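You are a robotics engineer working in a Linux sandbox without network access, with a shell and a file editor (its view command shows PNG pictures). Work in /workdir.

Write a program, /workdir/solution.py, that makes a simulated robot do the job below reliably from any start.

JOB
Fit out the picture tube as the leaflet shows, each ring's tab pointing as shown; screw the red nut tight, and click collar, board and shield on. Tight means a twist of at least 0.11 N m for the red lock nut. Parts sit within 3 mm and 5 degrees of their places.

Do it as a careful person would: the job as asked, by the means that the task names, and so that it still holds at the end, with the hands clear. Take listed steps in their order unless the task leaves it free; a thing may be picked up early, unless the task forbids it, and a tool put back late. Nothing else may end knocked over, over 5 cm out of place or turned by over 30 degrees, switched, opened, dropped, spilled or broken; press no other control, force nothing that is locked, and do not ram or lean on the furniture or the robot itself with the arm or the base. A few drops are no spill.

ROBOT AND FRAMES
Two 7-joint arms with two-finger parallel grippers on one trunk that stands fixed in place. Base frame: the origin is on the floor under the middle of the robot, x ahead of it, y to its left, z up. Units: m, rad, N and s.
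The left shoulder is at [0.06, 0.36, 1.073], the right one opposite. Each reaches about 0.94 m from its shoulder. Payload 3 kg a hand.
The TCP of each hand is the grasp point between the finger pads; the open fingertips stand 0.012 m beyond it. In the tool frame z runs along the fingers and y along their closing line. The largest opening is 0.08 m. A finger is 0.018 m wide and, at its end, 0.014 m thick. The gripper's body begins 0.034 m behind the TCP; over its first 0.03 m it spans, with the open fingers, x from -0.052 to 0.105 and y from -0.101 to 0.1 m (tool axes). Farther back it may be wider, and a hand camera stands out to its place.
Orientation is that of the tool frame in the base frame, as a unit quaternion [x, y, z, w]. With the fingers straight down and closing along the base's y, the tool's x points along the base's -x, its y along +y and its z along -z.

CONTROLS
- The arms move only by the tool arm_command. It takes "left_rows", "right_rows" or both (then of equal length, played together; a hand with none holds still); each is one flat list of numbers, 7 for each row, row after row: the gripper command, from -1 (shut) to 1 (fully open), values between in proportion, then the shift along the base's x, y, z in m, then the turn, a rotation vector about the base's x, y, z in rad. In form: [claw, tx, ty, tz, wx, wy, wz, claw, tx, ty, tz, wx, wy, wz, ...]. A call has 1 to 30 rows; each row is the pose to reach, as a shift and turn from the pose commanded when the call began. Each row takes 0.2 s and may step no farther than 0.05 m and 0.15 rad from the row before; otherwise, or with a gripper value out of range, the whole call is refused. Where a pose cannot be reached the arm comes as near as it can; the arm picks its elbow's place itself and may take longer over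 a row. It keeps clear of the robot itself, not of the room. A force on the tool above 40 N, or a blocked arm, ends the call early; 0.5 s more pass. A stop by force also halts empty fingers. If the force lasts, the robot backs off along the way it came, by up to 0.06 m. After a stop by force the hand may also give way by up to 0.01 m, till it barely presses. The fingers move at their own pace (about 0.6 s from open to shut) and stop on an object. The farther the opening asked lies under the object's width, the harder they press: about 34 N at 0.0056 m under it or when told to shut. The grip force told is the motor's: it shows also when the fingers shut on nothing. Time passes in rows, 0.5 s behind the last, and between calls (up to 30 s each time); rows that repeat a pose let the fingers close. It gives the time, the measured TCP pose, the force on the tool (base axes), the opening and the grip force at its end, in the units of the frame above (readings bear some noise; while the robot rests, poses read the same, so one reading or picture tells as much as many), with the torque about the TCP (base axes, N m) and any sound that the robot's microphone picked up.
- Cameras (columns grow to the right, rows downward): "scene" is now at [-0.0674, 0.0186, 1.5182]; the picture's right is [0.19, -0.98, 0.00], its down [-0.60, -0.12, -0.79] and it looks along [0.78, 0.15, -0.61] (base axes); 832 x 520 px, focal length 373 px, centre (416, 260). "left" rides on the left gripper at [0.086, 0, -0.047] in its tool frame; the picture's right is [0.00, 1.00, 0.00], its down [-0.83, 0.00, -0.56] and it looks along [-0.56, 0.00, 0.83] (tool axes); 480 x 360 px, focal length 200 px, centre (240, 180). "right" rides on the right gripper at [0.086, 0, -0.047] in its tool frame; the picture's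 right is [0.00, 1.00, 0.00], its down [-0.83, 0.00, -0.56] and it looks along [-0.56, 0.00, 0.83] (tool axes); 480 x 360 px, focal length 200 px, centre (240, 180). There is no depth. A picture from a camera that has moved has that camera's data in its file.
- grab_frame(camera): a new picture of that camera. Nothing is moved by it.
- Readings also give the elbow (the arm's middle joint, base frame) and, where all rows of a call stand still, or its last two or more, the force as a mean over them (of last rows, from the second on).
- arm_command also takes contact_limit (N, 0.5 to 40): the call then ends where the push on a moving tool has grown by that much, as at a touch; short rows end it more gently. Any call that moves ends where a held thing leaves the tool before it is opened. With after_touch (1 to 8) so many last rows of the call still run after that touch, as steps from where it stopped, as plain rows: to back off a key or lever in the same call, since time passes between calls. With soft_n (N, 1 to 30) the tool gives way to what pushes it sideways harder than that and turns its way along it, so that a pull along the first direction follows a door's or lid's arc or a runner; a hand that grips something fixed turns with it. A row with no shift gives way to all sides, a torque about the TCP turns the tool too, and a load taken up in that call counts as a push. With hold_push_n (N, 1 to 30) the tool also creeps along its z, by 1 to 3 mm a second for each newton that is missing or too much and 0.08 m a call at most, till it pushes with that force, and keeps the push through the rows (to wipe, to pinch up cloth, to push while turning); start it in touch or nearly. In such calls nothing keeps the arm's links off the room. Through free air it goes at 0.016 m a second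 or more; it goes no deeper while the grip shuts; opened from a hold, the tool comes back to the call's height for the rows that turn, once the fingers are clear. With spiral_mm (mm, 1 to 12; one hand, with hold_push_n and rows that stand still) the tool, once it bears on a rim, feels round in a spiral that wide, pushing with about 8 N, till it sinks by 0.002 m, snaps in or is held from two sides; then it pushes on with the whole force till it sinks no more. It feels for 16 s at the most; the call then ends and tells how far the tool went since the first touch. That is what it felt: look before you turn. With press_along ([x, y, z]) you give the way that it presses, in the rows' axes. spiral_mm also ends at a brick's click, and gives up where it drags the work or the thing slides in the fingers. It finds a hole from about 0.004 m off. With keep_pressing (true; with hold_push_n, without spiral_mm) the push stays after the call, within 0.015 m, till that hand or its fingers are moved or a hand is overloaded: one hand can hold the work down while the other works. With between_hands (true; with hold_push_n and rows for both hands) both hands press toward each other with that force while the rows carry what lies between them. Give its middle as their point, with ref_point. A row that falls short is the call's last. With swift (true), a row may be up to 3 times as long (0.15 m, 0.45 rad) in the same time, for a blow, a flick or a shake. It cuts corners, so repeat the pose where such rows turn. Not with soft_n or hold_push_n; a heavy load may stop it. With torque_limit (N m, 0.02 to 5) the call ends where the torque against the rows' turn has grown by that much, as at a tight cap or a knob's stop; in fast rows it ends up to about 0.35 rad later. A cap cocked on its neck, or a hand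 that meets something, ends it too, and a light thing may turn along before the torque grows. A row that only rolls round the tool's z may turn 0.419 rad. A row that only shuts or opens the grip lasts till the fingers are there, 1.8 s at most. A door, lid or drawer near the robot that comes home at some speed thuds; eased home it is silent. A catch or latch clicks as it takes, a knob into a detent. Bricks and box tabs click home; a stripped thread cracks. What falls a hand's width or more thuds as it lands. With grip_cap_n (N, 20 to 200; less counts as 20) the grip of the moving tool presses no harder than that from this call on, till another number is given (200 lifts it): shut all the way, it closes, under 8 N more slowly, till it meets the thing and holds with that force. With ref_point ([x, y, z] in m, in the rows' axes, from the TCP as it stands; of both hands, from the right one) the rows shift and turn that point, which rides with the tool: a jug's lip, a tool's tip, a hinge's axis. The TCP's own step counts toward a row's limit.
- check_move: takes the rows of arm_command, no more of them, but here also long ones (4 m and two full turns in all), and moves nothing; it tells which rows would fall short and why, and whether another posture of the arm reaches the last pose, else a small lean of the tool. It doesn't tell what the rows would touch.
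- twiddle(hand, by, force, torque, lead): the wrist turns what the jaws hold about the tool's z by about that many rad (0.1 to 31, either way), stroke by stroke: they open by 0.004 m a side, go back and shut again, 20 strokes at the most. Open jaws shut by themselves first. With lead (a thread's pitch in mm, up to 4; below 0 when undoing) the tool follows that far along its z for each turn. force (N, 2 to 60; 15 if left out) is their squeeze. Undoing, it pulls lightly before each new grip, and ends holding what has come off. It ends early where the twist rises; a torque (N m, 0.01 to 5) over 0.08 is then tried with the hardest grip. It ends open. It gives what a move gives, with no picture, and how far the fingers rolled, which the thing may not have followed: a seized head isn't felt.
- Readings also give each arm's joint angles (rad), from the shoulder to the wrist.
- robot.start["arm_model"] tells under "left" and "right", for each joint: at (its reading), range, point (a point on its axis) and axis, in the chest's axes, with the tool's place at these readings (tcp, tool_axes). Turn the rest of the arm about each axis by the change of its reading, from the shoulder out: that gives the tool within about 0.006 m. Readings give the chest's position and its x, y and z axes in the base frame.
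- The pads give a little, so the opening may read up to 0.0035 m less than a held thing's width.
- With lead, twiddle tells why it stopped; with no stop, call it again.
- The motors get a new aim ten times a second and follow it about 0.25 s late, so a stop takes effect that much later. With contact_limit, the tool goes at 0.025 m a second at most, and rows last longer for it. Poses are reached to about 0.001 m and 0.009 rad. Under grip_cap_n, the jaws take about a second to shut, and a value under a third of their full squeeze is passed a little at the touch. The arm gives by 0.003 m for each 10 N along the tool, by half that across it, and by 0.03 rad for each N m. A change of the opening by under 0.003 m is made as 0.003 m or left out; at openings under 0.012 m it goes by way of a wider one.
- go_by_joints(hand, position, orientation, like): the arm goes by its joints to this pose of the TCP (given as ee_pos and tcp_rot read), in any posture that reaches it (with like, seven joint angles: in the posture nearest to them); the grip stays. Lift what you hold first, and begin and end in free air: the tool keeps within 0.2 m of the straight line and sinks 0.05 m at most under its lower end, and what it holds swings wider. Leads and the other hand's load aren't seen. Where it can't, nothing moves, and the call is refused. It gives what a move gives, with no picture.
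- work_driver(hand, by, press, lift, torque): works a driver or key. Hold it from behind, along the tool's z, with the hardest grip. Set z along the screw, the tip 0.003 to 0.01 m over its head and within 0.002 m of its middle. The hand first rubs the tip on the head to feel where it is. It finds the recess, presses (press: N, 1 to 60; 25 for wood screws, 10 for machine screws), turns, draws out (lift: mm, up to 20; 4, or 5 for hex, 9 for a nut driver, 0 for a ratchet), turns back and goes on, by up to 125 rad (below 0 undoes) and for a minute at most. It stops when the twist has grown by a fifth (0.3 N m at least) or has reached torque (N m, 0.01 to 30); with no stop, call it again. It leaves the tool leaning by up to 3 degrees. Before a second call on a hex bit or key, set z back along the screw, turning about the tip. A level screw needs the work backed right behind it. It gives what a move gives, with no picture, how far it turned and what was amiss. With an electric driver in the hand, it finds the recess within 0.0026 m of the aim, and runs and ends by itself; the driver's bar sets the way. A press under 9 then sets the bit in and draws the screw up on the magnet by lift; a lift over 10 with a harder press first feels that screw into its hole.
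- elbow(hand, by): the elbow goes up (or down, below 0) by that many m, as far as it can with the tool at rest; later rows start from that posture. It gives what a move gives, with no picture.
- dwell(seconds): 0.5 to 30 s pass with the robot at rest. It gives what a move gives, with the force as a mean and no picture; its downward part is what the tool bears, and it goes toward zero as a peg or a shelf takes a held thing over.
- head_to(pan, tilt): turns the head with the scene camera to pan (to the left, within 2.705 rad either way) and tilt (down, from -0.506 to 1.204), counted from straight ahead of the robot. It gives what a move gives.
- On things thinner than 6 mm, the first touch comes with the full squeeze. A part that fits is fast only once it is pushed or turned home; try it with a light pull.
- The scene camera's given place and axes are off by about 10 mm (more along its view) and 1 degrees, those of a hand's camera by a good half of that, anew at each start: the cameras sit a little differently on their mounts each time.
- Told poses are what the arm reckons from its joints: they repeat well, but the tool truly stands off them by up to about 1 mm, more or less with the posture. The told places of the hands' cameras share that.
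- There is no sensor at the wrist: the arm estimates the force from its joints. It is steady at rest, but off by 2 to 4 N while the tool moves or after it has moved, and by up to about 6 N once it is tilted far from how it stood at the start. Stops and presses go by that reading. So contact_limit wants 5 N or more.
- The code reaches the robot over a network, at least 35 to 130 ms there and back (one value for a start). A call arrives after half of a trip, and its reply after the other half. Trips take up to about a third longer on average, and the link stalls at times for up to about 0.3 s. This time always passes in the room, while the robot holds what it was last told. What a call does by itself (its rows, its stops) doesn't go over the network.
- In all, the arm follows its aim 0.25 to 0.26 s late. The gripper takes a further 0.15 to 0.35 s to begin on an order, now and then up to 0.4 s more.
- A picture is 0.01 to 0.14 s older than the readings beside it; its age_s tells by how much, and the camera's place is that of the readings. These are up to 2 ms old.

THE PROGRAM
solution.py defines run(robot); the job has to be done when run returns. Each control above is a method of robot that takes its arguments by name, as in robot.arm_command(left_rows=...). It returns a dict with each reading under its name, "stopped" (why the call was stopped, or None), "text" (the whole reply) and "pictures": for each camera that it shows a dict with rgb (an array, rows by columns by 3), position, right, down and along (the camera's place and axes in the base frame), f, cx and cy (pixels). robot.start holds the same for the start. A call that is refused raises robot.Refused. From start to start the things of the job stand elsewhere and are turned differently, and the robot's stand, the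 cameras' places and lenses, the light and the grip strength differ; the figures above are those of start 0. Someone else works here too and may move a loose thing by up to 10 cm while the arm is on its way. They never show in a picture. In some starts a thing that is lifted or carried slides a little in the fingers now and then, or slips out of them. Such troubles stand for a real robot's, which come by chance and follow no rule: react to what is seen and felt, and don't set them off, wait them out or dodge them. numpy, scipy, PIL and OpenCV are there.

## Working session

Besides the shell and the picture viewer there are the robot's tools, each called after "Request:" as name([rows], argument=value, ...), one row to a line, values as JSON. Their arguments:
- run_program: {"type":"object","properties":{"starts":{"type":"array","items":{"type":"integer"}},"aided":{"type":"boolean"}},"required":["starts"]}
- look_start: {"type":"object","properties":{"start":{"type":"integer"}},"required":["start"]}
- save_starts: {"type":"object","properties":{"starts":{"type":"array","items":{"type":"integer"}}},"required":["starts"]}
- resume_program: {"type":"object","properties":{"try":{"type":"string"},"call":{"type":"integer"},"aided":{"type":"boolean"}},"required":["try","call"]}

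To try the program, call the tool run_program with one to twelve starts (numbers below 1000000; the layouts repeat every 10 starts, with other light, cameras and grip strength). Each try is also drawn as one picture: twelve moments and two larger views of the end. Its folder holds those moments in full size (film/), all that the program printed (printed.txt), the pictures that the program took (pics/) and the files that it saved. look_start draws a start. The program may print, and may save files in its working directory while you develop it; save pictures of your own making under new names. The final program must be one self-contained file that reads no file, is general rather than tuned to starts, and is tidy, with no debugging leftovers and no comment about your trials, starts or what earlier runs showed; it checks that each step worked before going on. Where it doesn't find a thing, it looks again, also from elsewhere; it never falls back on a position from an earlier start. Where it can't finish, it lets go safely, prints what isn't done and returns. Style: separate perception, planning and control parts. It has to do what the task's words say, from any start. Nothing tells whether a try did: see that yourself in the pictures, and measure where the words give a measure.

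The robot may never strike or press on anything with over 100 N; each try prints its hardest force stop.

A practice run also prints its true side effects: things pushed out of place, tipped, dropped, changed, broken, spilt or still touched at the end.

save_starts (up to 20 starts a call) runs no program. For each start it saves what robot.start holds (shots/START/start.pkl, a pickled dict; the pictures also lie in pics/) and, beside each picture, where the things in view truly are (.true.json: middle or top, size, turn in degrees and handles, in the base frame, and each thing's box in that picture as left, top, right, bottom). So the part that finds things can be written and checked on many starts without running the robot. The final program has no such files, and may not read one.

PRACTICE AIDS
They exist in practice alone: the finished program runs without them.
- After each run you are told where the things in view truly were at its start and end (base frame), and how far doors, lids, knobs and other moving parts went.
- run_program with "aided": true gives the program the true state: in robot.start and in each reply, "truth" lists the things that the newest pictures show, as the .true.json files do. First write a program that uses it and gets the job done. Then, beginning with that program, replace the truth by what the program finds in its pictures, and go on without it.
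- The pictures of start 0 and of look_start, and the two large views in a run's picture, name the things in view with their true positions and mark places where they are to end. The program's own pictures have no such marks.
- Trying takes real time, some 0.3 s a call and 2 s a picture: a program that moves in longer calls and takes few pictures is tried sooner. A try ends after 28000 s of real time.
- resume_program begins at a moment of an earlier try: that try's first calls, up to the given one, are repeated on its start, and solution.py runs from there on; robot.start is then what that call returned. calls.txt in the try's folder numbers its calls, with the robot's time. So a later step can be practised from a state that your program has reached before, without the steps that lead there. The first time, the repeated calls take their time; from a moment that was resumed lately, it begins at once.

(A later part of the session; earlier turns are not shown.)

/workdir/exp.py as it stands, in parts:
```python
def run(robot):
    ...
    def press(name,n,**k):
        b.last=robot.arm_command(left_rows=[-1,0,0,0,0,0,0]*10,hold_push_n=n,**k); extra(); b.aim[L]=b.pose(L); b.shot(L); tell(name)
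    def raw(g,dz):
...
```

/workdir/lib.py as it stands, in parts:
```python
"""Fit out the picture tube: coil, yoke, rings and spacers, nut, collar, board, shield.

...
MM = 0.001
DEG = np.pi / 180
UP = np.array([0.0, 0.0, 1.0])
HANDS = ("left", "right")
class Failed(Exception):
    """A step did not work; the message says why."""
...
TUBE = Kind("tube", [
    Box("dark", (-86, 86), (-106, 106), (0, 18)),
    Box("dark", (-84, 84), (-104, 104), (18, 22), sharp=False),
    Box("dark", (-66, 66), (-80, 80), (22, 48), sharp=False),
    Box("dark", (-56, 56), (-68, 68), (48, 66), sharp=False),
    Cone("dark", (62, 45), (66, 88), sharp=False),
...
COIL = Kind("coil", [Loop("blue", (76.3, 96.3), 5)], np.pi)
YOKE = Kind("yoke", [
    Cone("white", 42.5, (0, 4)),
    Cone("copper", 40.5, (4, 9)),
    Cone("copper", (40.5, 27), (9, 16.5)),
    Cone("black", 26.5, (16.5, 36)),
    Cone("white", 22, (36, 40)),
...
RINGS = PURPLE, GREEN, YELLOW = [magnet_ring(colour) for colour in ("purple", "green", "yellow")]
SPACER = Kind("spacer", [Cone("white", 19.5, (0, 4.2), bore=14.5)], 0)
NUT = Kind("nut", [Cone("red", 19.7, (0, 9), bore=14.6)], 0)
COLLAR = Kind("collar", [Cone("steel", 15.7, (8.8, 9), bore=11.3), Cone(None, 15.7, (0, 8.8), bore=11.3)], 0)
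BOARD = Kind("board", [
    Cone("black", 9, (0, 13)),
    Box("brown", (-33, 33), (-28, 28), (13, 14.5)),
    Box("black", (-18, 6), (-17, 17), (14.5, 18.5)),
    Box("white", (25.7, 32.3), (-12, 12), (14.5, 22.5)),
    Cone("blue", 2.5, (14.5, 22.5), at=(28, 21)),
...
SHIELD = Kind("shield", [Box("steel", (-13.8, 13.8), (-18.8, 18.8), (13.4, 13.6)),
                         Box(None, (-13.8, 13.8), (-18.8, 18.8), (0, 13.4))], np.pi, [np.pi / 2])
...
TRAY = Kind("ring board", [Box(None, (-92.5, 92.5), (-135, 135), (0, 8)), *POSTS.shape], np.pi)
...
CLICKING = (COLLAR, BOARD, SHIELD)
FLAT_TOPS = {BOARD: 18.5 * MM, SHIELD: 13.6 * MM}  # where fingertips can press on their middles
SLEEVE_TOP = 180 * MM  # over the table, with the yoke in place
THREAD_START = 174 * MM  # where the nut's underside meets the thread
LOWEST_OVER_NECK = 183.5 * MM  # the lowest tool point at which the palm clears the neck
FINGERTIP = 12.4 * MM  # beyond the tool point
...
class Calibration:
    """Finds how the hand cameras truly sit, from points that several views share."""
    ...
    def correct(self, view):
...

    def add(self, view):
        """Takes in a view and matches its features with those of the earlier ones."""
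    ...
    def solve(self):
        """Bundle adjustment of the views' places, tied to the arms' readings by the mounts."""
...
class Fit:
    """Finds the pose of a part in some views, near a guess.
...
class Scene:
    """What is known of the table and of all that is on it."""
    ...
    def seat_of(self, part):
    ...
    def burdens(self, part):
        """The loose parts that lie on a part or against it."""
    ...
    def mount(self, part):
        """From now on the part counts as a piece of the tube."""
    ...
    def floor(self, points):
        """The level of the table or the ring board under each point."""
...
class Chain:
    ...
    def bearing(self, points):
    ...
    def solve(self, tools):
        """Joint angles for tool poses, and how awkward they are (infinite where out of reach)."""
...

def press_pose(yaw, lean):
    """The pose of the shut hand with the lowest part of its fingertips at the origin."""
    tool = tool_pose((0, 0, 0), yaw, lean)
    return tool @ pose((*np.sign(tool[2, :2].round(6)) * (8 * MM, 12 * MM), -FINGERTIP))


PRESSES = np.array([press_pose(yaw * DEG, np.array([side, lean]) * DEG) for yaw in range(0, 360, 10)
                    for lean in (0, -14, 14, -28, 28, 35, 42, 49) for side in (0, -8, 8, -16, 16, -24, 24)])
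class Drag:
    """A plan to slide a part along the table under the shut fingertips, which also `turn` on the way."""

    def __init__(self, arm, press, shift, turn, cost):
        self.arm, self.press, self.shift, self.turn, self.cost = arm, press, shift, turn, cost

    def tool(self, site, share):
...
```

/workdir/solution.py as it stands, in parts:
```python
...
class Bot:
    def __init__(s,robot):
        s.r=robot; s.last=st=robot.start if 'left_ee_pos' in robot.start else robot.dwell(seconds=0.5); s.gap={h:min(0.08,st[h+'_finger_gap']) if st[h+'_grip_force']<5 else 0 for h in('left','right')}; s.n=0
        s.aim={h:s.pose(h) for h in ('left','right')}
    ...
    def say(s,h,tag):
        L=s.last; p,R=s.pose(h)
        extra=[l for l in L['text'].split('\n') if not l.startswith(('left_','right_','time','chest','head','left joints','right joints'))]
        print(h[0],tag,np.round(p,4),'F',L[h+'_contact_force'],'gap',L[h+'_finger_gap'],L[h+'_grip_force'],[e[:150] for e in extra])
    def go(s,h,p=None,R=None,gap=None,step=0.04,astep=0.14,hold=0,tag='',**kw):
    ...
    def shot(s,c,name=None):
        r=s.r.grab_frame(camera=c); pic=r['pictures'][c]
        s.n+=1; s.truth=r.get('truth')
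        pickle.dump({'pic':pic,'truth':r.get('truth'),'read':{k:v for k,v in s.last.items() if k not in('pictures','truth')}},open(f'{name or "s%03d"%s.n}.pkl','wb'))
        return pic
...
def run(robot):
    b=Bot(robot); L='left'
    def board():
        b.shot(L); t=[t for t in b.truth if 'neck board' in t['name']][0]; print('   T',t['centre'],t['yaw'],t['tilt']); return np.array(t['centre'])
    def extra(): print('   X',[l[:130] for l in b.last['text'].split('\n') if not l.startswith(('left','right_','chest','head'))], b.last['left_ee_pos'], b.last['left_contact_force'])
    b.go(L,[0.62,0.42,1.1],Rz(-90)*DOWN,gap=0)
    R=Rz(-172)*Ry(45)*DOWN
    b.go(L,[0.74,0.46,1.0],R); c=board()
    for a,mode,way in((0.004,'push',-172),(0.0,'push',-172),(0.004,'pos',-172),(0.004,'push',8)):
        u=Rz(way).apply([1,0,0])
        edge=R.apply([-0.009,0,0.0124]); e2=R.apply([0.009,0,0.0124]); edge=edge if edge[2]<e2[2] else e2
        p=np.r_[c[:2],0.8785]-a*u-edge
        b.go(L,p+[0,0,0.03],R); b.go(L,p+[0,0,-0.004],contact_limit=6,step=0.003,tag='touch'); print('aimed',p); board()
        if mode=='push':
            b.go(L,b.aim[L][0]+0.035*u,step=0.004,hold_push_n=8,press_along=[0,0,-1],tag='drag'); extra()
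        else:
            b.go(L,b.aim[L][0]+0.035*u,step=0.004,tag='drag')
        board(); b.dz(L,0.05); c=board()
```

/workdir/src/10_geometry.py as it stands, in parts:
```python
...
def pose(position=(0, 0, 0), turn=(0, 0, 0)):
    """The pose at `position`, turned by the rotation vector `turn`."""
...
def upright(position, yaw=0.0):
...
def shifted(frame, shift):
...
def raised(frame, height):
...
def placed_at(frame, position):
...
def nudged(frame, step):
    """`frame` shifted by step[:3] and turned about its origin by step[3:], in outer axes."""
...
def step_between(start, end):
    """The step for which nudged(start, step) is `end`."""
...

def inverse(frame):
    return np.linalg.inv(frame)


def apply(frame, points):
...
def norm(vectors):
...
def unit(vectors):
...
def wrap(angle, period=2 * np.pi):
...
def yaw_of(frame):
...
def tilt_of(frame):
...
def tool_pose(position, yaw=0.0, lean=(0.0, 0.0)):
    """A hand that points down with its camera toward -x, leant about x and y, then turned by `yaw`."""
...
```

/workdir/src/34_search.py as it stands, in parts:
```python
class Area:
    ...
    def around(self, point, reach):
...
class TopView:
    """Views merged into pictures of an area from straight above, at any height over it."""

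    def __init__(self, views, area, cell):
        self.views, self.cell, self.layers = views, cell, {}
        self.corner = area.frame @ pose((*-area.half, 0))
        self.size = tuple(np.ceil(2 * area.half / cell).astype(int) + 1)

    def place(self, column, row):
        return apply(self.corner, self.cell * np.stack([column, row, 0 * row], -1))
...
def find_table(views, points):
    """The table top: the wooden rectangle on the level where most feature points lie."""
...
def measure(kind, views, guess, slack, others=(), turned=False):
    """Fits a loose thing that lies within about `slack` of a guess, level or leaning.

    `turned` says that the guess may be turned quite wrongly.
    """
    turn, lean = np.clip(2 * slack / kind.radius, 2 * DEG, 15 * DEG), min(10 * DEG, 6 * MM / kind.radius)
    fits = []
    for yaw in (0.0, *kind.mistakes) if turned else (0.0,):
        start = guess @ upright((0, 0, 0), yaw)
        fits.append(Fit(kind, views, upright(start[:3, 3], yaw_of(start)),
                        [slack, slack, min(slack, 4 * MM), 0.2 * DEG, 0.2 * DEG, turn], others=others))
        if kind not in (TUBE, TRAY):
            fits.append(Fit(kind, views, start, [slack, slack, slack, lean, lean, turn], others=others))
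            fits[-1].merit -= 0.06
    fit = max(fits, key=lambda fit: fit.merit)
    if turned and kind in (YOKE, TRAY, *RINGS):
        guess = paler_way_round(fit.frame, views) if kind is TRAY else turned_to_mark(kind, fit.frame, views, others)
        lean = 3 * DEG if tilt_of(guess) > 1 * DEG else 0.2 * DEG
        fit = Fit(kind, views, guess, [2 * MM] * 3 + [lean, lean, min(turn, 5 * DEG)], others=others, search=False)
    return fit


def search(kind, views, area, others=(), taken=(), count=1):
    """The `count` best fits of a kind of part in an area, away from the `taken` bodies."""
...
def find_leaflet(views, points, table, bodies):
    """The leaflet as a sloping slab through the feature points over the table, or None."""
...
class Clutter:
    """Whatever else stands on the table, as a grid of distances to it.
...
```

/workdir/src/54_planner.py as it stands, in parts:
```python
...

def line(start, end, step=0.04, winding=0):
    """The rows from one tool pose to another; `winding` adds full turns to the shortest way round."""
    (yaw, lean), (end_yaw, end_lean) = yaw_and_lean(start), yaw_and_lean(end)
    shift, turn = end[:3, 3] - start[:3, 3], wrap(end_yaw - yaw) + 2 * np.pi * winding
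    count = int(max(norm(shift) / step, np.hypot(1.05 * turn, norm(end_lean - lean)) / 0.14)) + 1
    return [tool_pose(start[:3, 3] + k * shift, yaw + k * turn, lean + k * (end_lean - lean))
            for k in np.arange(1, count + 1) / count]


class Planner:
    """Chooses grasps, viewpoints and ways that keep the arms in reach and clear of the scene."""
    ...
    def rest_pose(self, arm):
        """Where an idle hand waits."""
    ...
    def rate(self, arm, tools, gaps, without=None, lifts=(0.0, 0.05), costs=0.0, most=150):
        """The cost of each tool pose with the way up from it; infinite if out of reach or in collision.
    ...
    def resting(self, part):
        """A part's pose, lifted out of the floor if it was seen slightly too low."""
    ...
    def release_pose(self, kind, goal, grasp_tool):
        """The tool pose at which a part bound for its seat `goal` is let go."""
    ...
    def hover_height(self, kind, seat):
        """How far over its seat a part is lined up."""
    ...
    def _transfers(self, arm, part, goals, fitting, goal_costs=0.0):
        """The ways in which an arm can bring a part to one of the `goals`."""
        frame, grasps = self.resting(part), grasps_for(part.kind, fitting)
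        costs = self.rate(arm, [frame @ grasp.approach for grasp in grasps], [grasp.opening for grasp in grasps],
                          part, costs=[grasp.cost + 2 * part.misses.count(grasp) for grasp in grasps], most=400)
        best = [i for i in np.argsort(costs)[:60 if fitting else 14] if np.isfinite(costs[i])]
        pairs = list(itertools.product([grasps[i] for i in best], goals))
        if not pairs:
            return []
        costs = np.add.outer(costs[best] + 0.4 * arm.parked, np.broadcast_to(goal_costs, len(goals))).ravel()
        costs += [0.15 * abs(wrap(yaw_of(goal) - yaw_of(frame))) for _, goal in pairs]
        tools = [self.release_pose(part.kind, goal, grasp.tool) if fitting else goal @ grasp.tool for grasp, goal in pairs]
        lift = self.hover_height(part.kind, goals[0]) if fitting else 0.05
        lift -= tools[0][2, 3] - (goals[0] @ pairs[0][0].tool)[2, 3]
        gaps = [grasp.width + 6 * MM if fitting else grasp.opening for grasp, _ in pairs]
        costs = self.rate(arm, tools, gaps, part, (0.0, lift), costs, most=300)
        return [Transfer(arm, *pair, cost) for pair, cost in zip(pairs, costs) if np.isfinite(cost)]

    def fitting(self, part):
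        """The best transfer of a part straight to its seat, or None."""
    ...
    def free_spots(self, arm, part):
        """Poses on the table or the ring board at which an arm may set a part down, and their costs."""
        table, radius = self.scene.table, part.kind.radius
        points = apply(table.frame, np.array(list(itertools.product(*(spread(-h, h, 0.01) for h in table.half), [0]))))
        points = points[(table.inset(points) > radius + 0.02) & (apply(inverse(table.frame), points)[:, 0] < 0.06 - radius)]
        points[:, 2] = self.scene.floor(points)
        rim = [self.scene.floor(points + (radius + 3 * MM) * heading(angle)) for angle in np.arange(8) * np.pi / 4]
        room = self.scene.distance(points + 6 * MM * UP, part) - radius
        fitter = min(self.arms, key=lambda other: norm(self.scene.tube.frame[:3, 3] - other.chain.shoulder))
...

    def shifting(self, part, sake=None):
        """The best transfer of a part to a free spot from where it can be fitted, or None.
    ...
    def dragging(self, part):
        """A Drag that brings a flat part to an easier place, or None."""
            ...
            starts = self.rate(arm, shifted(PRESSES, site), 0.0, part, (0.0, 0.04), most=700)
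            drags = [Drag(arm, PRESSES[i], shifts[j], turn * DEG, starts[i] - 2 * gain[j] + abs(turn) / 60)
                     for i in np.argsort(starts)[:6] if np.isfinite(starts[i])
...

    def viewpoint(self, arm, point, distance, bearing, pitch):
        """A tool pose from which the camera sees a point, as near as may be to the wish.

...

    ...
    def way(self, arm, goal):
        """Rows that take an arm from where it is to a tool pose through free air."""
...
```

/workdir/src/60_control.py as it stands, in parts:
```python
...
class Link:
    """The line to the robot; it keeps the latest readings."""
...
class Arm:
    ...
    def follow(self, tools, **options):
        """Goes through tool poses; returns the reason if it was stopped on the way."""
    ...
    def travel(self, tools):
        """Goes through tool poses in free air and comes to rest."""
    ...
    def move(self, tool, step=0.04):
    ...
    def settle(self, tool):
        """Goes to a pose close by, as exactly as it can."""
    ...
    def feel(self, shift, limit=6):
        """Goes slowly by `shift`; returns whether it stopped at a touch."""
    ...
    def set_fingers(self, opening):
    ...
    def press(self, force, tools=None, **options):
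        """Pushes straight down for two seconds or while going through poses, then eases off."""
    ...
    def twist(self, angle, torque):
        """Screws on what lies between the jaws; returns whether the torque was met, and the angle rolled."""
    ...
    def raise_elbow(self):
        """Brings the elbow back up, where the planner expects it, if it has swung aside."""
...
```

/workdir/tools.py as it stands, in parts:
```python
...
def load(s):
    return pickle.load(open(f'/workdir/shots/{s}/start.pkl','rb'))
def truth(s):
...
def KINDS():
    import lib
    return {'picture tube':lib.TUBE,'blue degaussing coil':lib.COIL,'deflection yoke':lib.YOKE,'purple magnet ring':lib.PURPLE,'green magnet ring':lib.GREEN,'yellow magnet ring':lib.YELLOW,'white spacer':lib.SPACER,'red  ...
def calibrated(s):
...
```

```bash
cd /workdir; python3 - <<'E'
p='/workdir/src/34_search.py'; s=open(p).read()
s=s.replace("if kind not in (TUBE, TRAY):","if kind.name not in (TUBE.name, TRAY.name):"); open(p,'w').write(s)
E
cat > src/42_tracking.py <<'E'
SEARCH_ORDER = [kind.name for kind in (TUBE, COIL, YOKE, BOARD, *RINGS, NUT, SPACER, COLLAR, TRAY, SHIELD)]


def find_things(scene, things, views, area):
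    """Searches an area for some lost things, the plainest first."""
    for name in SEARCH_ORDER:
        wanted = [thing for thing in things if thing.lost and thing.kind.name == name]
        if wanted:
            known = [thing for thing in scene.things if not thing.lost]
            taken = [thing for thing in known if not {thing.kind, wanted[0].kind} & {TRAY, COIL}]
            for thing, fit in zip(wanted, search(wanted[0].kind, views, area, known, taken, len(wanted))):
                thing.frame, thing.views, thing.lost = fit.frame, list(fit.views), False


def confirm(scene, part, views):
    """Measures a loose part anew in close views; it counts as lost if it is not where it was."""
    others = scene.others(part)
    fit = measure(part.kind, views, part.frame, 4 * MM, others, turned=part.kind is YOKE)
    moved = norm(fit.frame[:3, 3] - part.frame[:3, 3])
    part.lost = not fit.good or moved > 12 * MM
    if not part.lost:
        part.views = views + part.views[:3] * bool(moved < 5 * MM)
        whole = measure(part.kind, part.views, fit.frame, 1.5 * MM, others, turned=part.kind is YOKE)
        part.frame = (whole if whole.support > 0.8 * fit.support else fit).frame


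def level_axes(tool, point):
    """A pose at `point` with y along the hand's closing line and x level."""
    across = unit(np.cross(tool[:3, 1], UP))
    frame = pose(point)
    frame[:3, :3] = np.c_[across, tool[:3, 1], np.cross(across, tool[:3, 1])]
    return frame


def held_pose(scene, part, grip, view):
    """The pose of a held part in the tool frame, or None if it does not show there."""
    pivot = level_axes(view.tool, apply(view.tool, 7 * MM * UP))
    spin = 1 if part.kind.period else 0.01
    doubts = {"firm": [1 * MM, 0.3 * MM, 0.5 * MM, 0.7 * DEG, 2 * DEG, 2 * DEG * spin],
              "slid": [4 * MM, 0.5 * MM, 4 * MM, 1.5 * DEG, 12 * DEG, 5 * DEG * spin]}
    if part.kind is COIL:
        doubts["firm"][3:], doubts["slid"][3:] = np.array([(6, 2, 3), (12, 8, 6)]) * DEG
    firm, slid = (Fit(part.kind, [view], view.tool @ grip, doubt, pivot, scene.others(part)) for doubt in doubts.values())
    fit = slid if slid.merit > firm.merit + 0.12 else firm
    return inverse(view.tool) @ fit.frame if fit.good else None


def track_tube(scene, views, slack, hidden_by=()):
    """Measures the tube anew where it stands; it counts as lost if it is not there."""
    doubt = [slack, slack, slack if len(views) > 2 else 0.05 * MM, 0.02 * DEG, 0.02 * DEG, 5 * slack]
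    fit = Fit(scene.tube.kind, views, scene.tube.frame, doubt, others=[*scene.others(scene.tube), *hidden_by], search=slack > MM)
    scene.tube.lost = fit.support < 0.45
    if not scene.tube.lost:
        scene.tube.frame = fit.frame


def fitted_pose(scene, part, goal, views):
    """Where a part that was brought to the tube has ended up, or None if it is not on the tube."""
    others, spin = scene.others(part), 1 if part.kind.period else 0.01
    side = 3 * MM if part.kind in (COIL, SHIELD) else 0.5 * MM
    tilt = min(10 * DEG, 8 * MM / part.kind.radius)
    home = Fit(part.kind, views, goal, [side / 3, side / 3, 1 * MM, 0.7 * DEG, 0.7 * DEG, 5 * DEG * spin], others=others)
    home.merit += 0.1
    hung = [Fit(part.kind, views, raised(goal, height), [side, side, 5 * MM, tilt, tilt, 15 * DEG * spin], others=others)
            for height in (8 * MM, 20 * MM, 34 * MM)]
    fits = [fit for fit in (home, *hung) if fit.good]
    return max(fits, key=lambda fit: fit.merit).frame if fits else None


def misfit(part, frame, goal):
    """How far a part is from its place, as a share of what is allowed."""
    step = step_between(goal, frame)
    turn = abs(wrap(step[5], part.kind.period)) if part.kind.period else 0
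    return max(norm(step[:3]) / (3 * MM), norm(step[3:5]) / (5 * DEG), turn / (5 * DEG))


E
cat > src/70_job.py <<'E'
# ======================================================================================
# The job
# ======================================================================================

# Where the cameras look in a survey: a point of the table (from its middle, toward the back
# and to the left), the turn of the view from the arm's direction, and its pitch from straight down.
STATIONS = {"right": ((-0.12, -0.46, -40, 9), (-0.02, -0.40, 10, 34), (-0.16, -0.30, 40, 5), (-0.05, -0.18, -10, 24)),
            "left": ((0.02, -0.02, 10, 24), (-0.14, 0.02, -40, 5), (0.04, 0.21, -10, 34), (-0.13, 0.26, 45, 9))}


class Job:
    """Fits the parts one by one, and looks before and after each step."""

    def __init__(self, robot):
        self.link = Link(robot)
        self.arms = [Arm(self.link, hand) for hand in HANDS]
        self.calibration = Calibration()
        self.scene = self.planner = None

    # Getting about and looking

    def look(self, arm):
        view = arm.view()
        self.calibration.correct(view)
        return view

    def go(self, arm, tool):
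        """Takes an arm to a tool pose, with the other one out of the way."""
        for other in self.arms:
            if other is not arm:
                self.park(other)
        arm.travel(self.planner.way(arm, tool))
        arm.raise_elbow()

    def park(self, arm):
        if not arm.parked:
            arm.travel(self.planner.way(arm, self.planner.rest_pose(arm)))
            arm.parked = True

    def look_at(self, arm, point, distance, turn, pitch):
        """A view of a point, in a list that is empty if the arm cannot get one."""
        tool = self.planner.viewpoint(arm, point, distance, arm.chain.bearing(point) + turn * DEG, pitch * DEG)
        if tool is None:
            return []
        self.go(arm, tool)
        return [self.look(arm)]

    def nearest_arm(self, point):
        return min(self.arms, key=lambda arm: norm(point - arm.chain.shoulder))

    def tour(self, turn=0):
        """Views of the whole table."""
        return [view for arm in self.arms[::-1] for x, y, bearing, pitch in STATIONS[arm.hand]
                for view in self.look_at(arm, apply(self.scene.table.frame, np.array([x, y, 0])), 0.39, bearing + turn, pitch)]

    def survey(self):
        """Finds how the cameras sit, the table, and all that is on it."""
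        calibration = self.calibration
        for arm in self.arms:
            calibration.add(arm.view(self.link.robot.start["pictures"][arm.hand]))
        for arm, side in zip(self.arms, (1, -1)):
            start = arm.aim[:3, 3] + 0.015 * UP
            for turn, lean, ahead in ((35, 25, 0.0), (-35, 0, 0.03)):
                arm.move(tool_pose(start + (ahead, 0, 0), side * turn * DEG, (0, lean * DEG)))
                calibration.add(arm.view())
        if not calibration.solve():
            raise Failed("the cameras show too little to get their bearings")
        self.scene = Scene(find_table(calibration.views, calibration.points))
        self.planner = Planner(self.scene, self.arms)
        for turn in (0, 25, -25):
            for view in self.tour(turn):
                calibration.add(view)
            calibration.solve()
            self.scene.table = find_table(calibration.views, calibration.points)
            find_things(self.scene, self.scene.things, calibration.views, self.scene.table)
            if not any(thing.lost for thing in self.scene.things):
                break
        if self.scene.tube.lost:
            raise Failed("the tube was not found")
        bodies = self.scene.others()
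        leaflet = find_leaflet(calibration.views, calibration.points, self.scene.table, bodies)
        self.scene.fixtures = [leaflet] if leaflet else []
        self.scene.clutter = Clutter(calibration.views, self.scene.table, bodies + self.scene.fixtures)

    def find(self, thing):
        """Looks for a lost thing: round its last place first, then all over the table."""
        scene = self.scene
        if thing.frame is not None:
            area, views = scene.table.around(thing.frame[:3, 3], 0.16), []
            for turn, pitch in ((-35, 15), (35, 25)):
                views += self.look_at(self.nearest_arm(area.frame[:3, 3]), area.frame[:3, 3], 0.3, turn, pitch)
            if views:
                find_things(scene, [thing], views, area)
        for turn in (0, 30):
            if thing.lost:
                views = self.tour(turn)
                for other in scene.things:
                    other.lost = True
                find_things(scene, scene.things, views, scene.table)
        if thing.lost:
            raise Failed(f"the {thing.kind.name} was not found")

    def gauge_tube(self):
        """Measures the tube closely from three sides."""
        top = apply(self.scene.tube.frame, 0.17 * UP)
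        for _ in range(2):
            if self.scene.tube.lost:
                self.find(self.scene.tube)
            views = [view for turn in (60, 0, -60) for view in self.look_at(self.nearest_arm(top), top, 0.19, turn, 34)]
            track_tube(self.scene, views, 3 * MM)
            if not self.scene.tube.lost:
                return
        raise Failed("the tube does not show where it stood")

    # Taking and setting down

    def hover(self, arm, part, target, opening):
        """Goes to just over the tool pose `target`, and measures the part from two sides on the way."""
        arm.opening, views = opening, []
        for tool in self.planner.glances(arm, part, target, opening):
            self.go(arm, tool)
            views.append(self.look(arm))
        confirm(self.scene, part, views)

    def approach(self, part, plan_for):
        """Hovers over a part till the pictures bear out the plan that `plan_for` makes; returns that plan."""
        plan, target = None, None
        for _ in range(6):
            if part.lost:
                self.find(part)
            if plan is None or not self.planner.still_good(part, plan):
                plan = plan_for(part)
            if plan is None:
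                return None
            wanted = plan.start(self.planner.resting(part))
            if target is not None and close(wanted, target, 12 * MM, 20 * DEG) and not plan.arm.parked:
                return plan
            target = wanted
            self.hover(plan.arm, part, target, plan.opening)
            if part.lost:
                plan = target = None
        raise Failed(f"the {part.kind.name} does not show clearly enough to be taken")

    def take(self, part, plan):
        """Grips a part from the hover over it, and lifts it."""
        arm, grasp, scene = plan.arm, plan.grasp, self.scene
        frame = self.planner.resting(part)
        target = plan.start(frame)
        tips = apply(target, fingertips(arm.opening))
        room = (tips[:, 2] - scene.floor(tips)).min()
        arm.move(raised(target, 0.025))
        arm.settle(arm.aim)
        by_touch = room < 2.5 * MM
        touched = self.sink(arm, target[2, 3] - (room + 4 * MM) * by_touch)
        if touched and arm.tool[2, 3] > target[2, 3] + 2.5 * MM:
            part.misses.append(grasp)
            raise Failed(f"the fingers met something on the way to the {part.kind.name}")
        if touched and by_touch:
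            frame = raised(frame, arm.tool[2, 3] + room - target[2, 3])
            arm.move(raised(arm.aim, max(room, 0.5 * MM)))
        arm.set_fingers(0)
        if not -5 * MM < arm.gap - grasp.width < 2.5 * MM:
            part.misses.append(grasp)
            arm.set_fingers(grasp.opening)
            raise Failed(f"the fingers did not close on the {part.kind.name}")
        arm.load, part.views = part, []
        arm.grip = squared(inverse(arm.tool) @ frame, grasp, part.kind)
        arm.move(raised(arm.aim, 0.012), 0.006)
        arm.move(raised(arm.aim, 0.035), 0.02)
        self.check_grip(arm, self.look(arm))

    def sink(self, arm, level):
        """Lowers the tool gently to a level; returns whether something stopped it."""
        return arm.feel((level - arm.aim[2, 3]) * UP)

    def check_grip(self, arm, view):
        grip = held_pose(self.scene, arm.load, arm.grip, view)
        if grip is not None:
            arm.grip = grip
        arm.load.frame = arm.tool @ arm.grip

    def let_go(self, arm):
        """Opens the fingers a little and lifts the hand off the part."""
        part = arm.load
        part.frame = arm.tool @ arm.grip
        arm.set_fingers(min(arm.gap + 12 * MM, 80 * MM))
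        self.back_off(arm)

    def back_off(self, arm):
        arm.move(raised(arm.aim, 0.045), 0.015)

    def set_down(self, arm, goal):
        """Puts the held part down at a free spot."""
        part = arm.load
        self.go(arm, raised(goal, 0.03) @ inverse(arm.grip))
        self.check_grip(arm, self.look(arm))
        arm.move(raised(goal, 0.015) @ inverse(arm.grip))
        arm.feel(-0.025 * UP)
        arm.move(raised(arm.aim, 0.3 * MM))
        self.let_go(arm)
        part.frame = upright(np.r_[part.frame[:2, 3], goal[2, 3] - MM], yaw_of(part.frame))

    def drag(self, part, plan):
        """Slides a part along the table under the shut fingertips."""
        arm, start = plan.arm, plan.start(self.planner.resting(part))
        arm.move(raised(start, 0.02))
        arm.set_fingers(0)
        if self.sink(arm, start[2, 3] - 8 * MM) and arm.tool[2, 3] < start[2, 3] + 6 * MM:
            site = apply(arm.aim @ inverse(plan.tool(np.zeros(3), 0)), np.zeros(3))
            shares = np.linspace(0, 1, max(int(norm(plan.shift) / (5 * MM)), 8) + 1)
            arm.press(8, [plan.tool(site, share) for share in (0, *shares)])
            part.frame = shifted(part.frame, plan.shift)
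        part.lost, part.views = True, []
        self.back_off(arm)

    def carry_off(self, part, plan):
        if isinstance(plan, Drag):
            self.drag(part, plan)
        else:
            self.take(part, plan)
            self.set_down(plan.arm, plan.goal)

    def clear(self, part):
        """Takes away what lies on a part."""
        for _ in range(4):
            for other in self.scene.burdens(part)[:1]:
                plan = self.approach(other, lambda other: self.planner.shifting(other, part))
                if plan:
                    self.carry_off(other, plan)

    def bring_near(self, part):
        """Shifts a part till an arm can take it straight to its seat."""
        for _ in range(6):
            if part.lost:
                self.find(part)
            plan = None if self.planner.fitting(part) else self.approach(part, self.planner.next_move)
            if plan is None or plan.fits:
                return
            self.carry_off(part, plan)

    # Fitting

    def line_up(self, arm, goal):
        """Holds the part over its seat; returns the seat and the tool pose at which to let go."""
        part, planner = arm.load, self.planner
        turn = inverse(self.scene.seat_of(part)) @ goal
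        self.go(arm, raised(goal, planner.hover_height(part.kind, goal)) @ inverse(planner.carried(part, arm.grip)))
        view = self.look(arm)
        self.check_grip(arm, view)
        track_tube(self.scene, [view], 1 * MM)
        if self.scene.tube.lost:
            raise Failed("the tube does not show where it stood")
        goal = self.scene.seat_of(part) @ turn
        tool = inverse(planner.carried(part, arm.grip))
        release = planner.release_pose(part.kind, goal, tool)
        if np.isinf(planner.rate(arm, [raised(release, 1.5 * MM)], arm.gap, part, (0.0,))[0]):
            raise Failed(f"the {part.kind.name} sits badly in the fingers")
        arm.settle(raised(goal, planner.hover_height(part.kind, goal) - 5 * MM) @ tool)
        return goal, release

    def put_on(self, arm, release):
        """Lowers the held part over the neck, clicks it on if it is of that sort, and lets go."""
        kind, level = arm.load.kind, release[2, 3]
        touched = self.sink(arm, level - (0 if kind in (SPACER, *RINGS) else 4 * MM))
        early = arm.tool[2, 3] - level
        if kind is not COIL and touched and early > LATEST_TOUCH.get(kind, 3 * MM):
            arm.press(15 if kind in CLICKING else 8, spiral_mm=4)
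            self.sink(arm, level)
        clicked = kind in CLICKING and "snap" in arm.press(29)
        self.let_go(arm)
        return clicked

    def inspect(self, arm, part, goal):
        """Looks where a part has ended up on the tube; returns whether that is its place."""
        views = [self.look(arm)]
        for turn in (-45, 45, None):
            frame = fitted_pose(self.scene, part, goal, views)
            if turn is None or frame is not None and misfit(part, frame, goal) < 0.75:
                break
            views += self.look_at(arm, goal[:3, 3], 0.12 + 1.5 * part.kind.radius, turn, 40)
        part.lost = frame is None
        if frame is not None:
            part.frame, part.views = frame, views
        return frame is not None and misfit(part, frame, goal) < 0.75

    def tighten(self, nut):
        """Screws the nut down the sleeve till it is tight."""
        arm, tool = self.planner.wrench(nut)
        arm.opening = 52 * MM
        self.go(arm, raised(tool, 0.045))
        track_tube(self.scene, [self.look(arm)], 1 * MM)
        tool = placed_at(tool, np.r_[self.scene.tube.frame[:2, 3], tool[2, 3]])
        arm.settle(raised(tool, 0.035))
        if self.sink(arm, tool[2, 3]):
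            raise Failed("the fingers did not get round the nut")
        tight, _ = arm.twist(22, 0.22)
        self.back_off(arm)
        return tight

    def attempt(self, part):
        """One try to fit a part; returns whether it is in place."""
        self.clear(part)
        self.bring_near(part)
        plan = self.approach(part, self.planner.fitting)
        if plan is None:
            raise Failed(f"the {part.kind.name} is out of reach")
        self.take(part, plan)
        goal, release = self.line_up(plan.arm, plan.goal)
        fast = self.put_on(plan.arm, release) or part.kind not in CLICKING
        arm = plan.arm
        if part.kind is NUT:
            fast = self.tighten(part)
            arm = next(arm for arm in self.arms if not arm.parked)
        return self.inspect(arm, part, goal) and fast

    def recover(self):
        """Frees the hands after a step that failed."""
        for arm in self.arms:
            if not arm.parked:
                arm.follow(line(arm.aim, raised(arm.aim, 0.04), 0.01))
            if arm.load is not None:
                self.set_down(arm, self.planner.spot_for_load(arm))

    def fit(self, part):
        for tries_left in range(5, -1, -1):
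            try:
                if self.scene.tube.lost:
                    self.gauge_tube()
                if part.lost:
                    self.find(part)
                if self.attempt(part):
                    return self.scene.mount(part)
                raise Failed(f"the {part.kind.name} is not in its place")
            except Failed:
                self.recover()
                if not tries_left:
                    raise

    def run(self):
        self.survey()
        self.gauge_tube()
        board = next(part for part in self.scene.parts if part.kind is BOARD)
        for part in self.scene.parts:
            self.fit(part)
            if part.kind in (COIL, YOKE):
                self.bring_near(board)
        for arm in self.arms:
            self.park(arm)


def run(robot):
    job = Job(robot)
    try:
        job.run()
    except Failed as trouble:
        print(f"Stopped: {trouble}.")
E
python3 - <<'E'
p='/workdir/src/52_grasps.py'; s=open(p).read()
s=s.replace('''def press_pose(''','''def fingertips(gap):
    """The corners of the fingertips in the tool frame."""
    return np.array([(x, side * (gap / 2 + y), FINGERTIP)
                     for x in (-9 * MM, 9 * MM) for y in (0, 14 * MM) for side in (-1, 1)])


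def squared(grip, grasp, kind):
    """A part's pose in the tool frame as the shut fingers leave it: centred, and flat against the pads."""
    wanted = inverse(grasp.tool)
    site = apply(grip, grasp.site)
    if kind not in RINGS:
        grip = wanted
    return shifted(grip, site * [1, 0, 1] - apply(grip, grasp.site))


class Transfer:
    """A plan to take a part with an arm and a grasp, and to bring it to the pose `goal` (its seat if it `fits`)."""

    def __init__(self, arm, grasp, goal, fits, cost):
        self.arm, self.grasp, self.goal, self.fits, self.cost = arm, grasp, goal, fits, cost
        self.opening = grasp.opening

    def start(self, frame):
        return frame @ self.grasp.approach


def press_pose(''')
s=s.replace('''    def __init__(self, arm, press, shift, turn, cost):
        self.arm, self.press, self.shift, self.turn, self.cost = arm, press, shift, turn, cost
''','''    fits, opening = False, 14 * MM

    def __init__(self, arm, height, press, shift, turn, cost):
        self.arm, self.height, self.press, self.shift, self.turn, self.cost = arm, height, press, shift, turn, cost

    def start(self, frame):
        return self.tool(apply(frame, self.height * UP), 0)
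''')
open(p,'w').write(s)
p='/workdir/src/54_planner.py'; s=open(p).read()
s=s[s.index("def line("):]
s=s.replace("Transfer(arm, *pair, cost)","Transfer(arm, *pair, fitting, cost)").replace("Drag(arm, PRESSES[i]","Drag(arm, FLAT_TOPS[part.kind], PRESSES[i]")
s=s.replace('''    def viewpoint(''','''    def next_move(self, part):
        """The plan that brings a part to its seat, or else nearer to being fitted; None if there is none."""
        plan = self.fitting(part) or self.shifting(part)
        if plan is None or not plan.fits and plan.cost > 6:
            return self.dragging(part) or plan
        return plan

    def still_good(self, part, plan):
        """Whether a plan can be carried out with the part where it is now known to lie."""
        gap = 0.0 if isinstance(plan, Drag) else plan.opening
        return self.rate(plan.arm, [plan.start(self.resting(part))], gap, part, (0.0, 0.04))[0] < max(plan.cost, 3) + 1

    def spot_for_load(self, arm):
        """A free pose on the table for the part that an arm holds."""
        goals, costs = self.free_spots(arm, arm.load)
        if goals:
            costs = self.rate(arm, np.array(goals) @ inverse(arm.grip), arm.gap + 12 * MM, arm.load, (2 * MM, 0.04), costs)
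            if np.isfinite(costs.min()):
                return goals[costs.argmin()]
        raise Failed(f"there is no room to put the {arm.load.kind.name} down")

    @staticmethod
    def carried(part, grip):
        """The grip to reckon with in placing a part: the coil is left to droop, as it levels out on landing."""
        if part.kind is not COIL:
            return grip
        level = pose(turn=(0, np.pi, 0))
        site = apply(inverse(grip), 7.8 * MM * UP)
        return level @ upright(-7.8 * MM * UP, yaw_of(level @ grip)) @ pose(-site)

    def wrench(self, nut):
        """The arm and the upright tool pose with which the nut is turned."""
        point = apply(self.scene.tube.frame, UP * (LOWEST_OVER_NECK + 4 * MM))
        arm = min(self.arms, key=lambda arm: norm(point - arm.chain.shoulder))
        tools = np.array([tool_pose(point, yaw * DEG) for yaw in range(0, 360, 15)])
        roll = arm.chain.solve(tools)[0][:, 6] - (arm.chain.low[6] + arm.chain.high[6]) / 2
        costs = self.rate(arm, tools, 52 * MM, nut, costs=np.abs(roll))
        if np.isinf(costs.min()):
            raise Failed("no hand gets round the nut")
        return arm, tools[costs.argmin()]

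    def glances(self, arm, part, target, gap):
        """The poses from which a part is looked at on the way to a tool pose; the last lies right over that."""
        options = list(itertools.product((-35, 35, -20, 20, 0), (0.085, 0.06)))
        tools = [nudged(target, np.r_[UP * height, UP * turn * DEG]) for turn, height in options]
        costs = self.rate(arm, tools, gap, None, (0.0,), [-abs(turn) / 35 - 10 * height for turn, height in options])
        return [tools[costs.argmin()]] * bool(np.isfinite(costs.min())) + [raised(target, 0.04)]

    def viewpoint(''')
open(p,'w').write(s)
p='/workdir/src/10_geometry.py'; s=open(p).read()
s=s.replace('''def inverse(''','''def close(first, second, distance, angle):
    step = step_between(first, second)
    return norm(step[:3]) < distance and norm(step[3:]) < angle


def inverse(''')
open(p,'w').write(s)
p='/workdir/src/20_parts.py'; s=open(p).read()
s=s.replace("SLEEVE_TOP =","LATEST_TOUCH = {YOKE: 30 * MM, COLLAR: 5 * MM}  # how far over its seat a well-aimed part may first bear\nSLEEVE_TOP ="); open(p,'w').write(s)
E
cat > dbg.py <<'E'


# ---- development wrapper (never in the final file) ----
import pickle, time as _time, sys as _sys, traceback as _tb
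np.set_printoptions(precision=1, suppress=True, linewidth=200)
_TN = {'tube': 'picture tube', 'coil': 'blue degaussing coil', 'yoke': 'deflection yoke', 'purple ring': 'purple magnet ring', 'green ring': 'green magnet ring', 'yellow ring': 'yellow magnet ring', 'spacer': 'white spacer', 'nut': 'red lock nut', 'collar': 'steel neck collar', 'board': 'brown neck board', 'shield': 'tin shield', 'ring board': 'ring board'}
class _D: truth = []; n = 0; t = 0; calls = 0; log = None; job = None; depth = 0
def _log(*a):
    if _D.log is None: _D.log = open('log.txt', 'w')
    print('%4.0f c%-3d' % (_D.t, _D.calls) + ' ' * _D.depth, *a, file=_D.log, flush=True)
def _err(kind, frame):
    if frame is None: return 'None'
    T = [t for t in _D.truth or [] if t['name'] == _TN[kind.name]]
    s = '%s y%.0f t%.0f' % (np.round(frame[:3, 3] * 1000, 1).tolist(), yaw_of(frame) / DEG, tilt_of(frame) / DEG)
    if not T: return s
    lo, hi = kind.skin.min(0), kind.skin.max(0); m = (lo + hi) / 2
    if kind.name == 'yoke': m = np.array([0, 0, 0.035])
    if kind.name == 'tube': m = np.array([0, 0, 0.108])
    c = apply(frame, m); t = min(T, key=lambda t: norm(t['centre'] - c))
    return s + ' ERR %s yaw %.0f tilt %d' % ((c - t['centre']) * 1000, wrap(yaw_of(frame) - (t['yaw'] - 90) * DEG, kind.period) / DEG if kind.period else 0, t['tilt'])
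_call = Link.call
def _c(self, control, **a):
    r = _call(self, control, **a); _D.calls += 1; _D.t = r.get('time', _D.t)
    if control == 'grab_frame': _D.truth = r.get('truth')
    else:
        h = a.get('hand') or ('left' if 'left_rows' in a else 'right')
        x = [l[:120].replace('the force on the tool changed by as much as was asked', 'TOUCH').split('; the commanded')[0] for l in r['text'].split('\n') if not l.startswith(('left_', 'right_', 'time', 'chest', 'head'))]
        o = {k: v for k, v in a.items() if not k.endswith('rows') and k not in ('press_along', 'hand')}
        if x or o: _log(' ', h[0], control[:7], o, np.round(np.array(r[h + '_ee_pos']) * 1000, 1).tolist(), 'F', r[h + '_contact_force'], 'gap', r[h + '_finger_gap'], 'J3', r[h + '_joint angles'][2], x)
    return r
Link.call = _c
_view = Arm.view
def _v(self, picture=None):
    v = _view(self, picture); _D.n += 1; v.n = _D.n
    pickle.dump((dict(rgb=v.rgb, f=v.focal, cx=240., cy=180., position=v.told[:3, 3], right=v.told[:3, 0], down=v.told[:3, 1], along=v.told[:3, 2]), v.hand, v.tool, v.gap, _D.truth), open('v%03d.pkl' % _D.n, 'wb'))
    return v
Arm.view = _v
def _state():
    j = _D.job; sc = j.scene
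    return dict(mount=j.calibration.mount, tint=j.calibration.tint, table=sc.table, frames=[None if t.frame is None else t.frame.copy() for t in [sc.tube, sc.tray, *sc.parts]], loose=[p in sc.loose for p in sc.parts], lost=[t.lost for t in [sc.tube, sc.tray, *sc.parts]])
def _wrap(name, before, after):
    f = globals()[name]
    def g(*a, **k):
        b = before(*a, **k); st = _state(); t0 = _time.process_time(); _D.fits = []; r = f(*a, **k)
        pickle.dump((st, b), open('%s%03d.pkl' % (name, _D.n), 'wb'))
        _log(name, 'v%d' % _D.n, after(r, *a, **k), '|', ' '.join('%.2f/%.2f' % x for x in _D.fits[:8])); return r
    globals()[name] = g
_fit = Fit.__init__
def _fi(self, *a, **k): _fit(self, *a, **k); _D.fits.append((self.score, self.support))
Fit.__init__ = _fi; _D.fits = []
_ix = lambda p: _D.job.scene.parts.index(p)
_wrap('confirm', lambda sc, p, vs: (_ix(p), [v.n for v in vs], [v.n for v in p.views]), lambda r, sc, p, vs: '%s %s%s' % (p.kind.name, _err(p.kind, p.frame), ' LOST' * p.lost))
_wrap('held_pose', lambda sc, p, g, v: (_ix(p), g, v.n), lambda r, sc, p, g, v: '%s %s d%s' % (p.kind.name, _err(p.kind, v.tool @ (g if r is None else r)), 'NONE' if r is None else step_between(g, r) / np.repeat([MM, DEG], 3)))
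_wrap('track_tube', lambda sc, vs, sl, *a: ([v.n for v in vs], sl), lambda r, sc, *a: _err(sc.tube.kind, sc.tube.frame) + ' LOST' * sc.tube.lost)
_wrap('fitted_pose', lambda sc, p, g, vs: (_ix(p), g, [v.n for v in vs]), lambda r, sc, p, g, vs: '%s %s off%s' % (p.kind.name, _err(p.kind, r), '' if r is None else step_between(g, r) / np.repeat([MM, DEG], 3)))
_wrap('find_things', lambda sc, th, vs, ar: ([v.n for v in vs], ar, [t.kind.name for t in th]), lambda r, sc, th, vs, ar: '; '.join('%s %s' % (t.kind.name, 'LOST' if t.lost else np.round(t.frame[:3, 3] * 1000).astype(int).tolist()) for t in th))
def _step(name):
    f = getattr(Job, name)
    def g(self, *a):
        d = []
        for x in a:
            if isinstance(x, Part): d.append(x.kind.name)
            if isinstance(x, Transfer): d.append('%s yaw %.0f lean %.0f cost %.1f goal %s' % (x.arm.hand, x.grasp.yaw / DEG, x.grasp.lean / DEG, x.cost, np.round(x.goal[:3, 3], 3).tolist()))
            if isinstance(x, Drag): d.append('%s shift %s turn %.0f' % (x.arm.hand, x.shift * 1000, x.turn / DEG))
        _log(name.upper(), *d); _D.depth += 1
        try: return f(self, *a)
        except Failed as e:
            if not hasattr(e, 'seen'): e.seen = 1; _log('FAILED', e); print('%.0f %s: %s' % (_D.t, name, str(e)[:110]))
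            raise
        finally: _D.depth -= 1
    setattr(Job, name, g)
for _n in ('survey', 'find', 'gauge_tube', 'take', 'set_down', 'drag', 'line_up', 'put_on', 'tighten', 'attempt', 'recover', 'fit', 'approach'):
    if hasattr(Job, _n): _step(_n)
_init = Job.__init__
def _i(self, robot): _D.job = self; _init(self, robot); pickle.dump(robot.start, open('start.pkl', 'wb'))
Job.__init__ = _i
_sv = Job.survey
def _s(self):
    _sv(self); sc = self.scene
    pickle.dump((sc.table, sc.clutter, sc.fixtures), open('room.pkl', 'wb'))
Job.survey = _s
_run = run
def run(robot):
    t0 = _time.process_time()
    try: _run(robot)
    except Exception: print(_tb.format_exc()[-900:])
    print('cpu %.0f views %d loose %s' % (_time.process_time() - t0, _D.n, [p.kind.name for p in _D.job.scene.loose]))
E
sed -i 's/pickle.dump((sc.table, sc.clutter, sc.fixtures)/pickle.dump(((sc.table.frame, sc.table.half), (sc.clutter.corner, np.float16(sc.clutter.grid)), [(b.frame, b.kind.shape[0].low, b.kind.shape[0].high) for b in sc.fixtures])/; s/table=sc.table,/table=(sc.table.frame, sc.table.half),/; s/(\[v.n for v in vs\], ar, /([v.n for v in vs], (ar.frame, ar.half), /' dbg.py
cat > mk.sh <<'E'
#!/bin/bash
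cd /workdir && ./build.sh && cat lib.py dbg.py > solution.py && python3 -c "import solution"
E
chmod +x mk.sh; ./mk.sh; python3 -m pyflakes lib.py 2>&1 | head
```

```text
python3.13: No module named pyflakes
```

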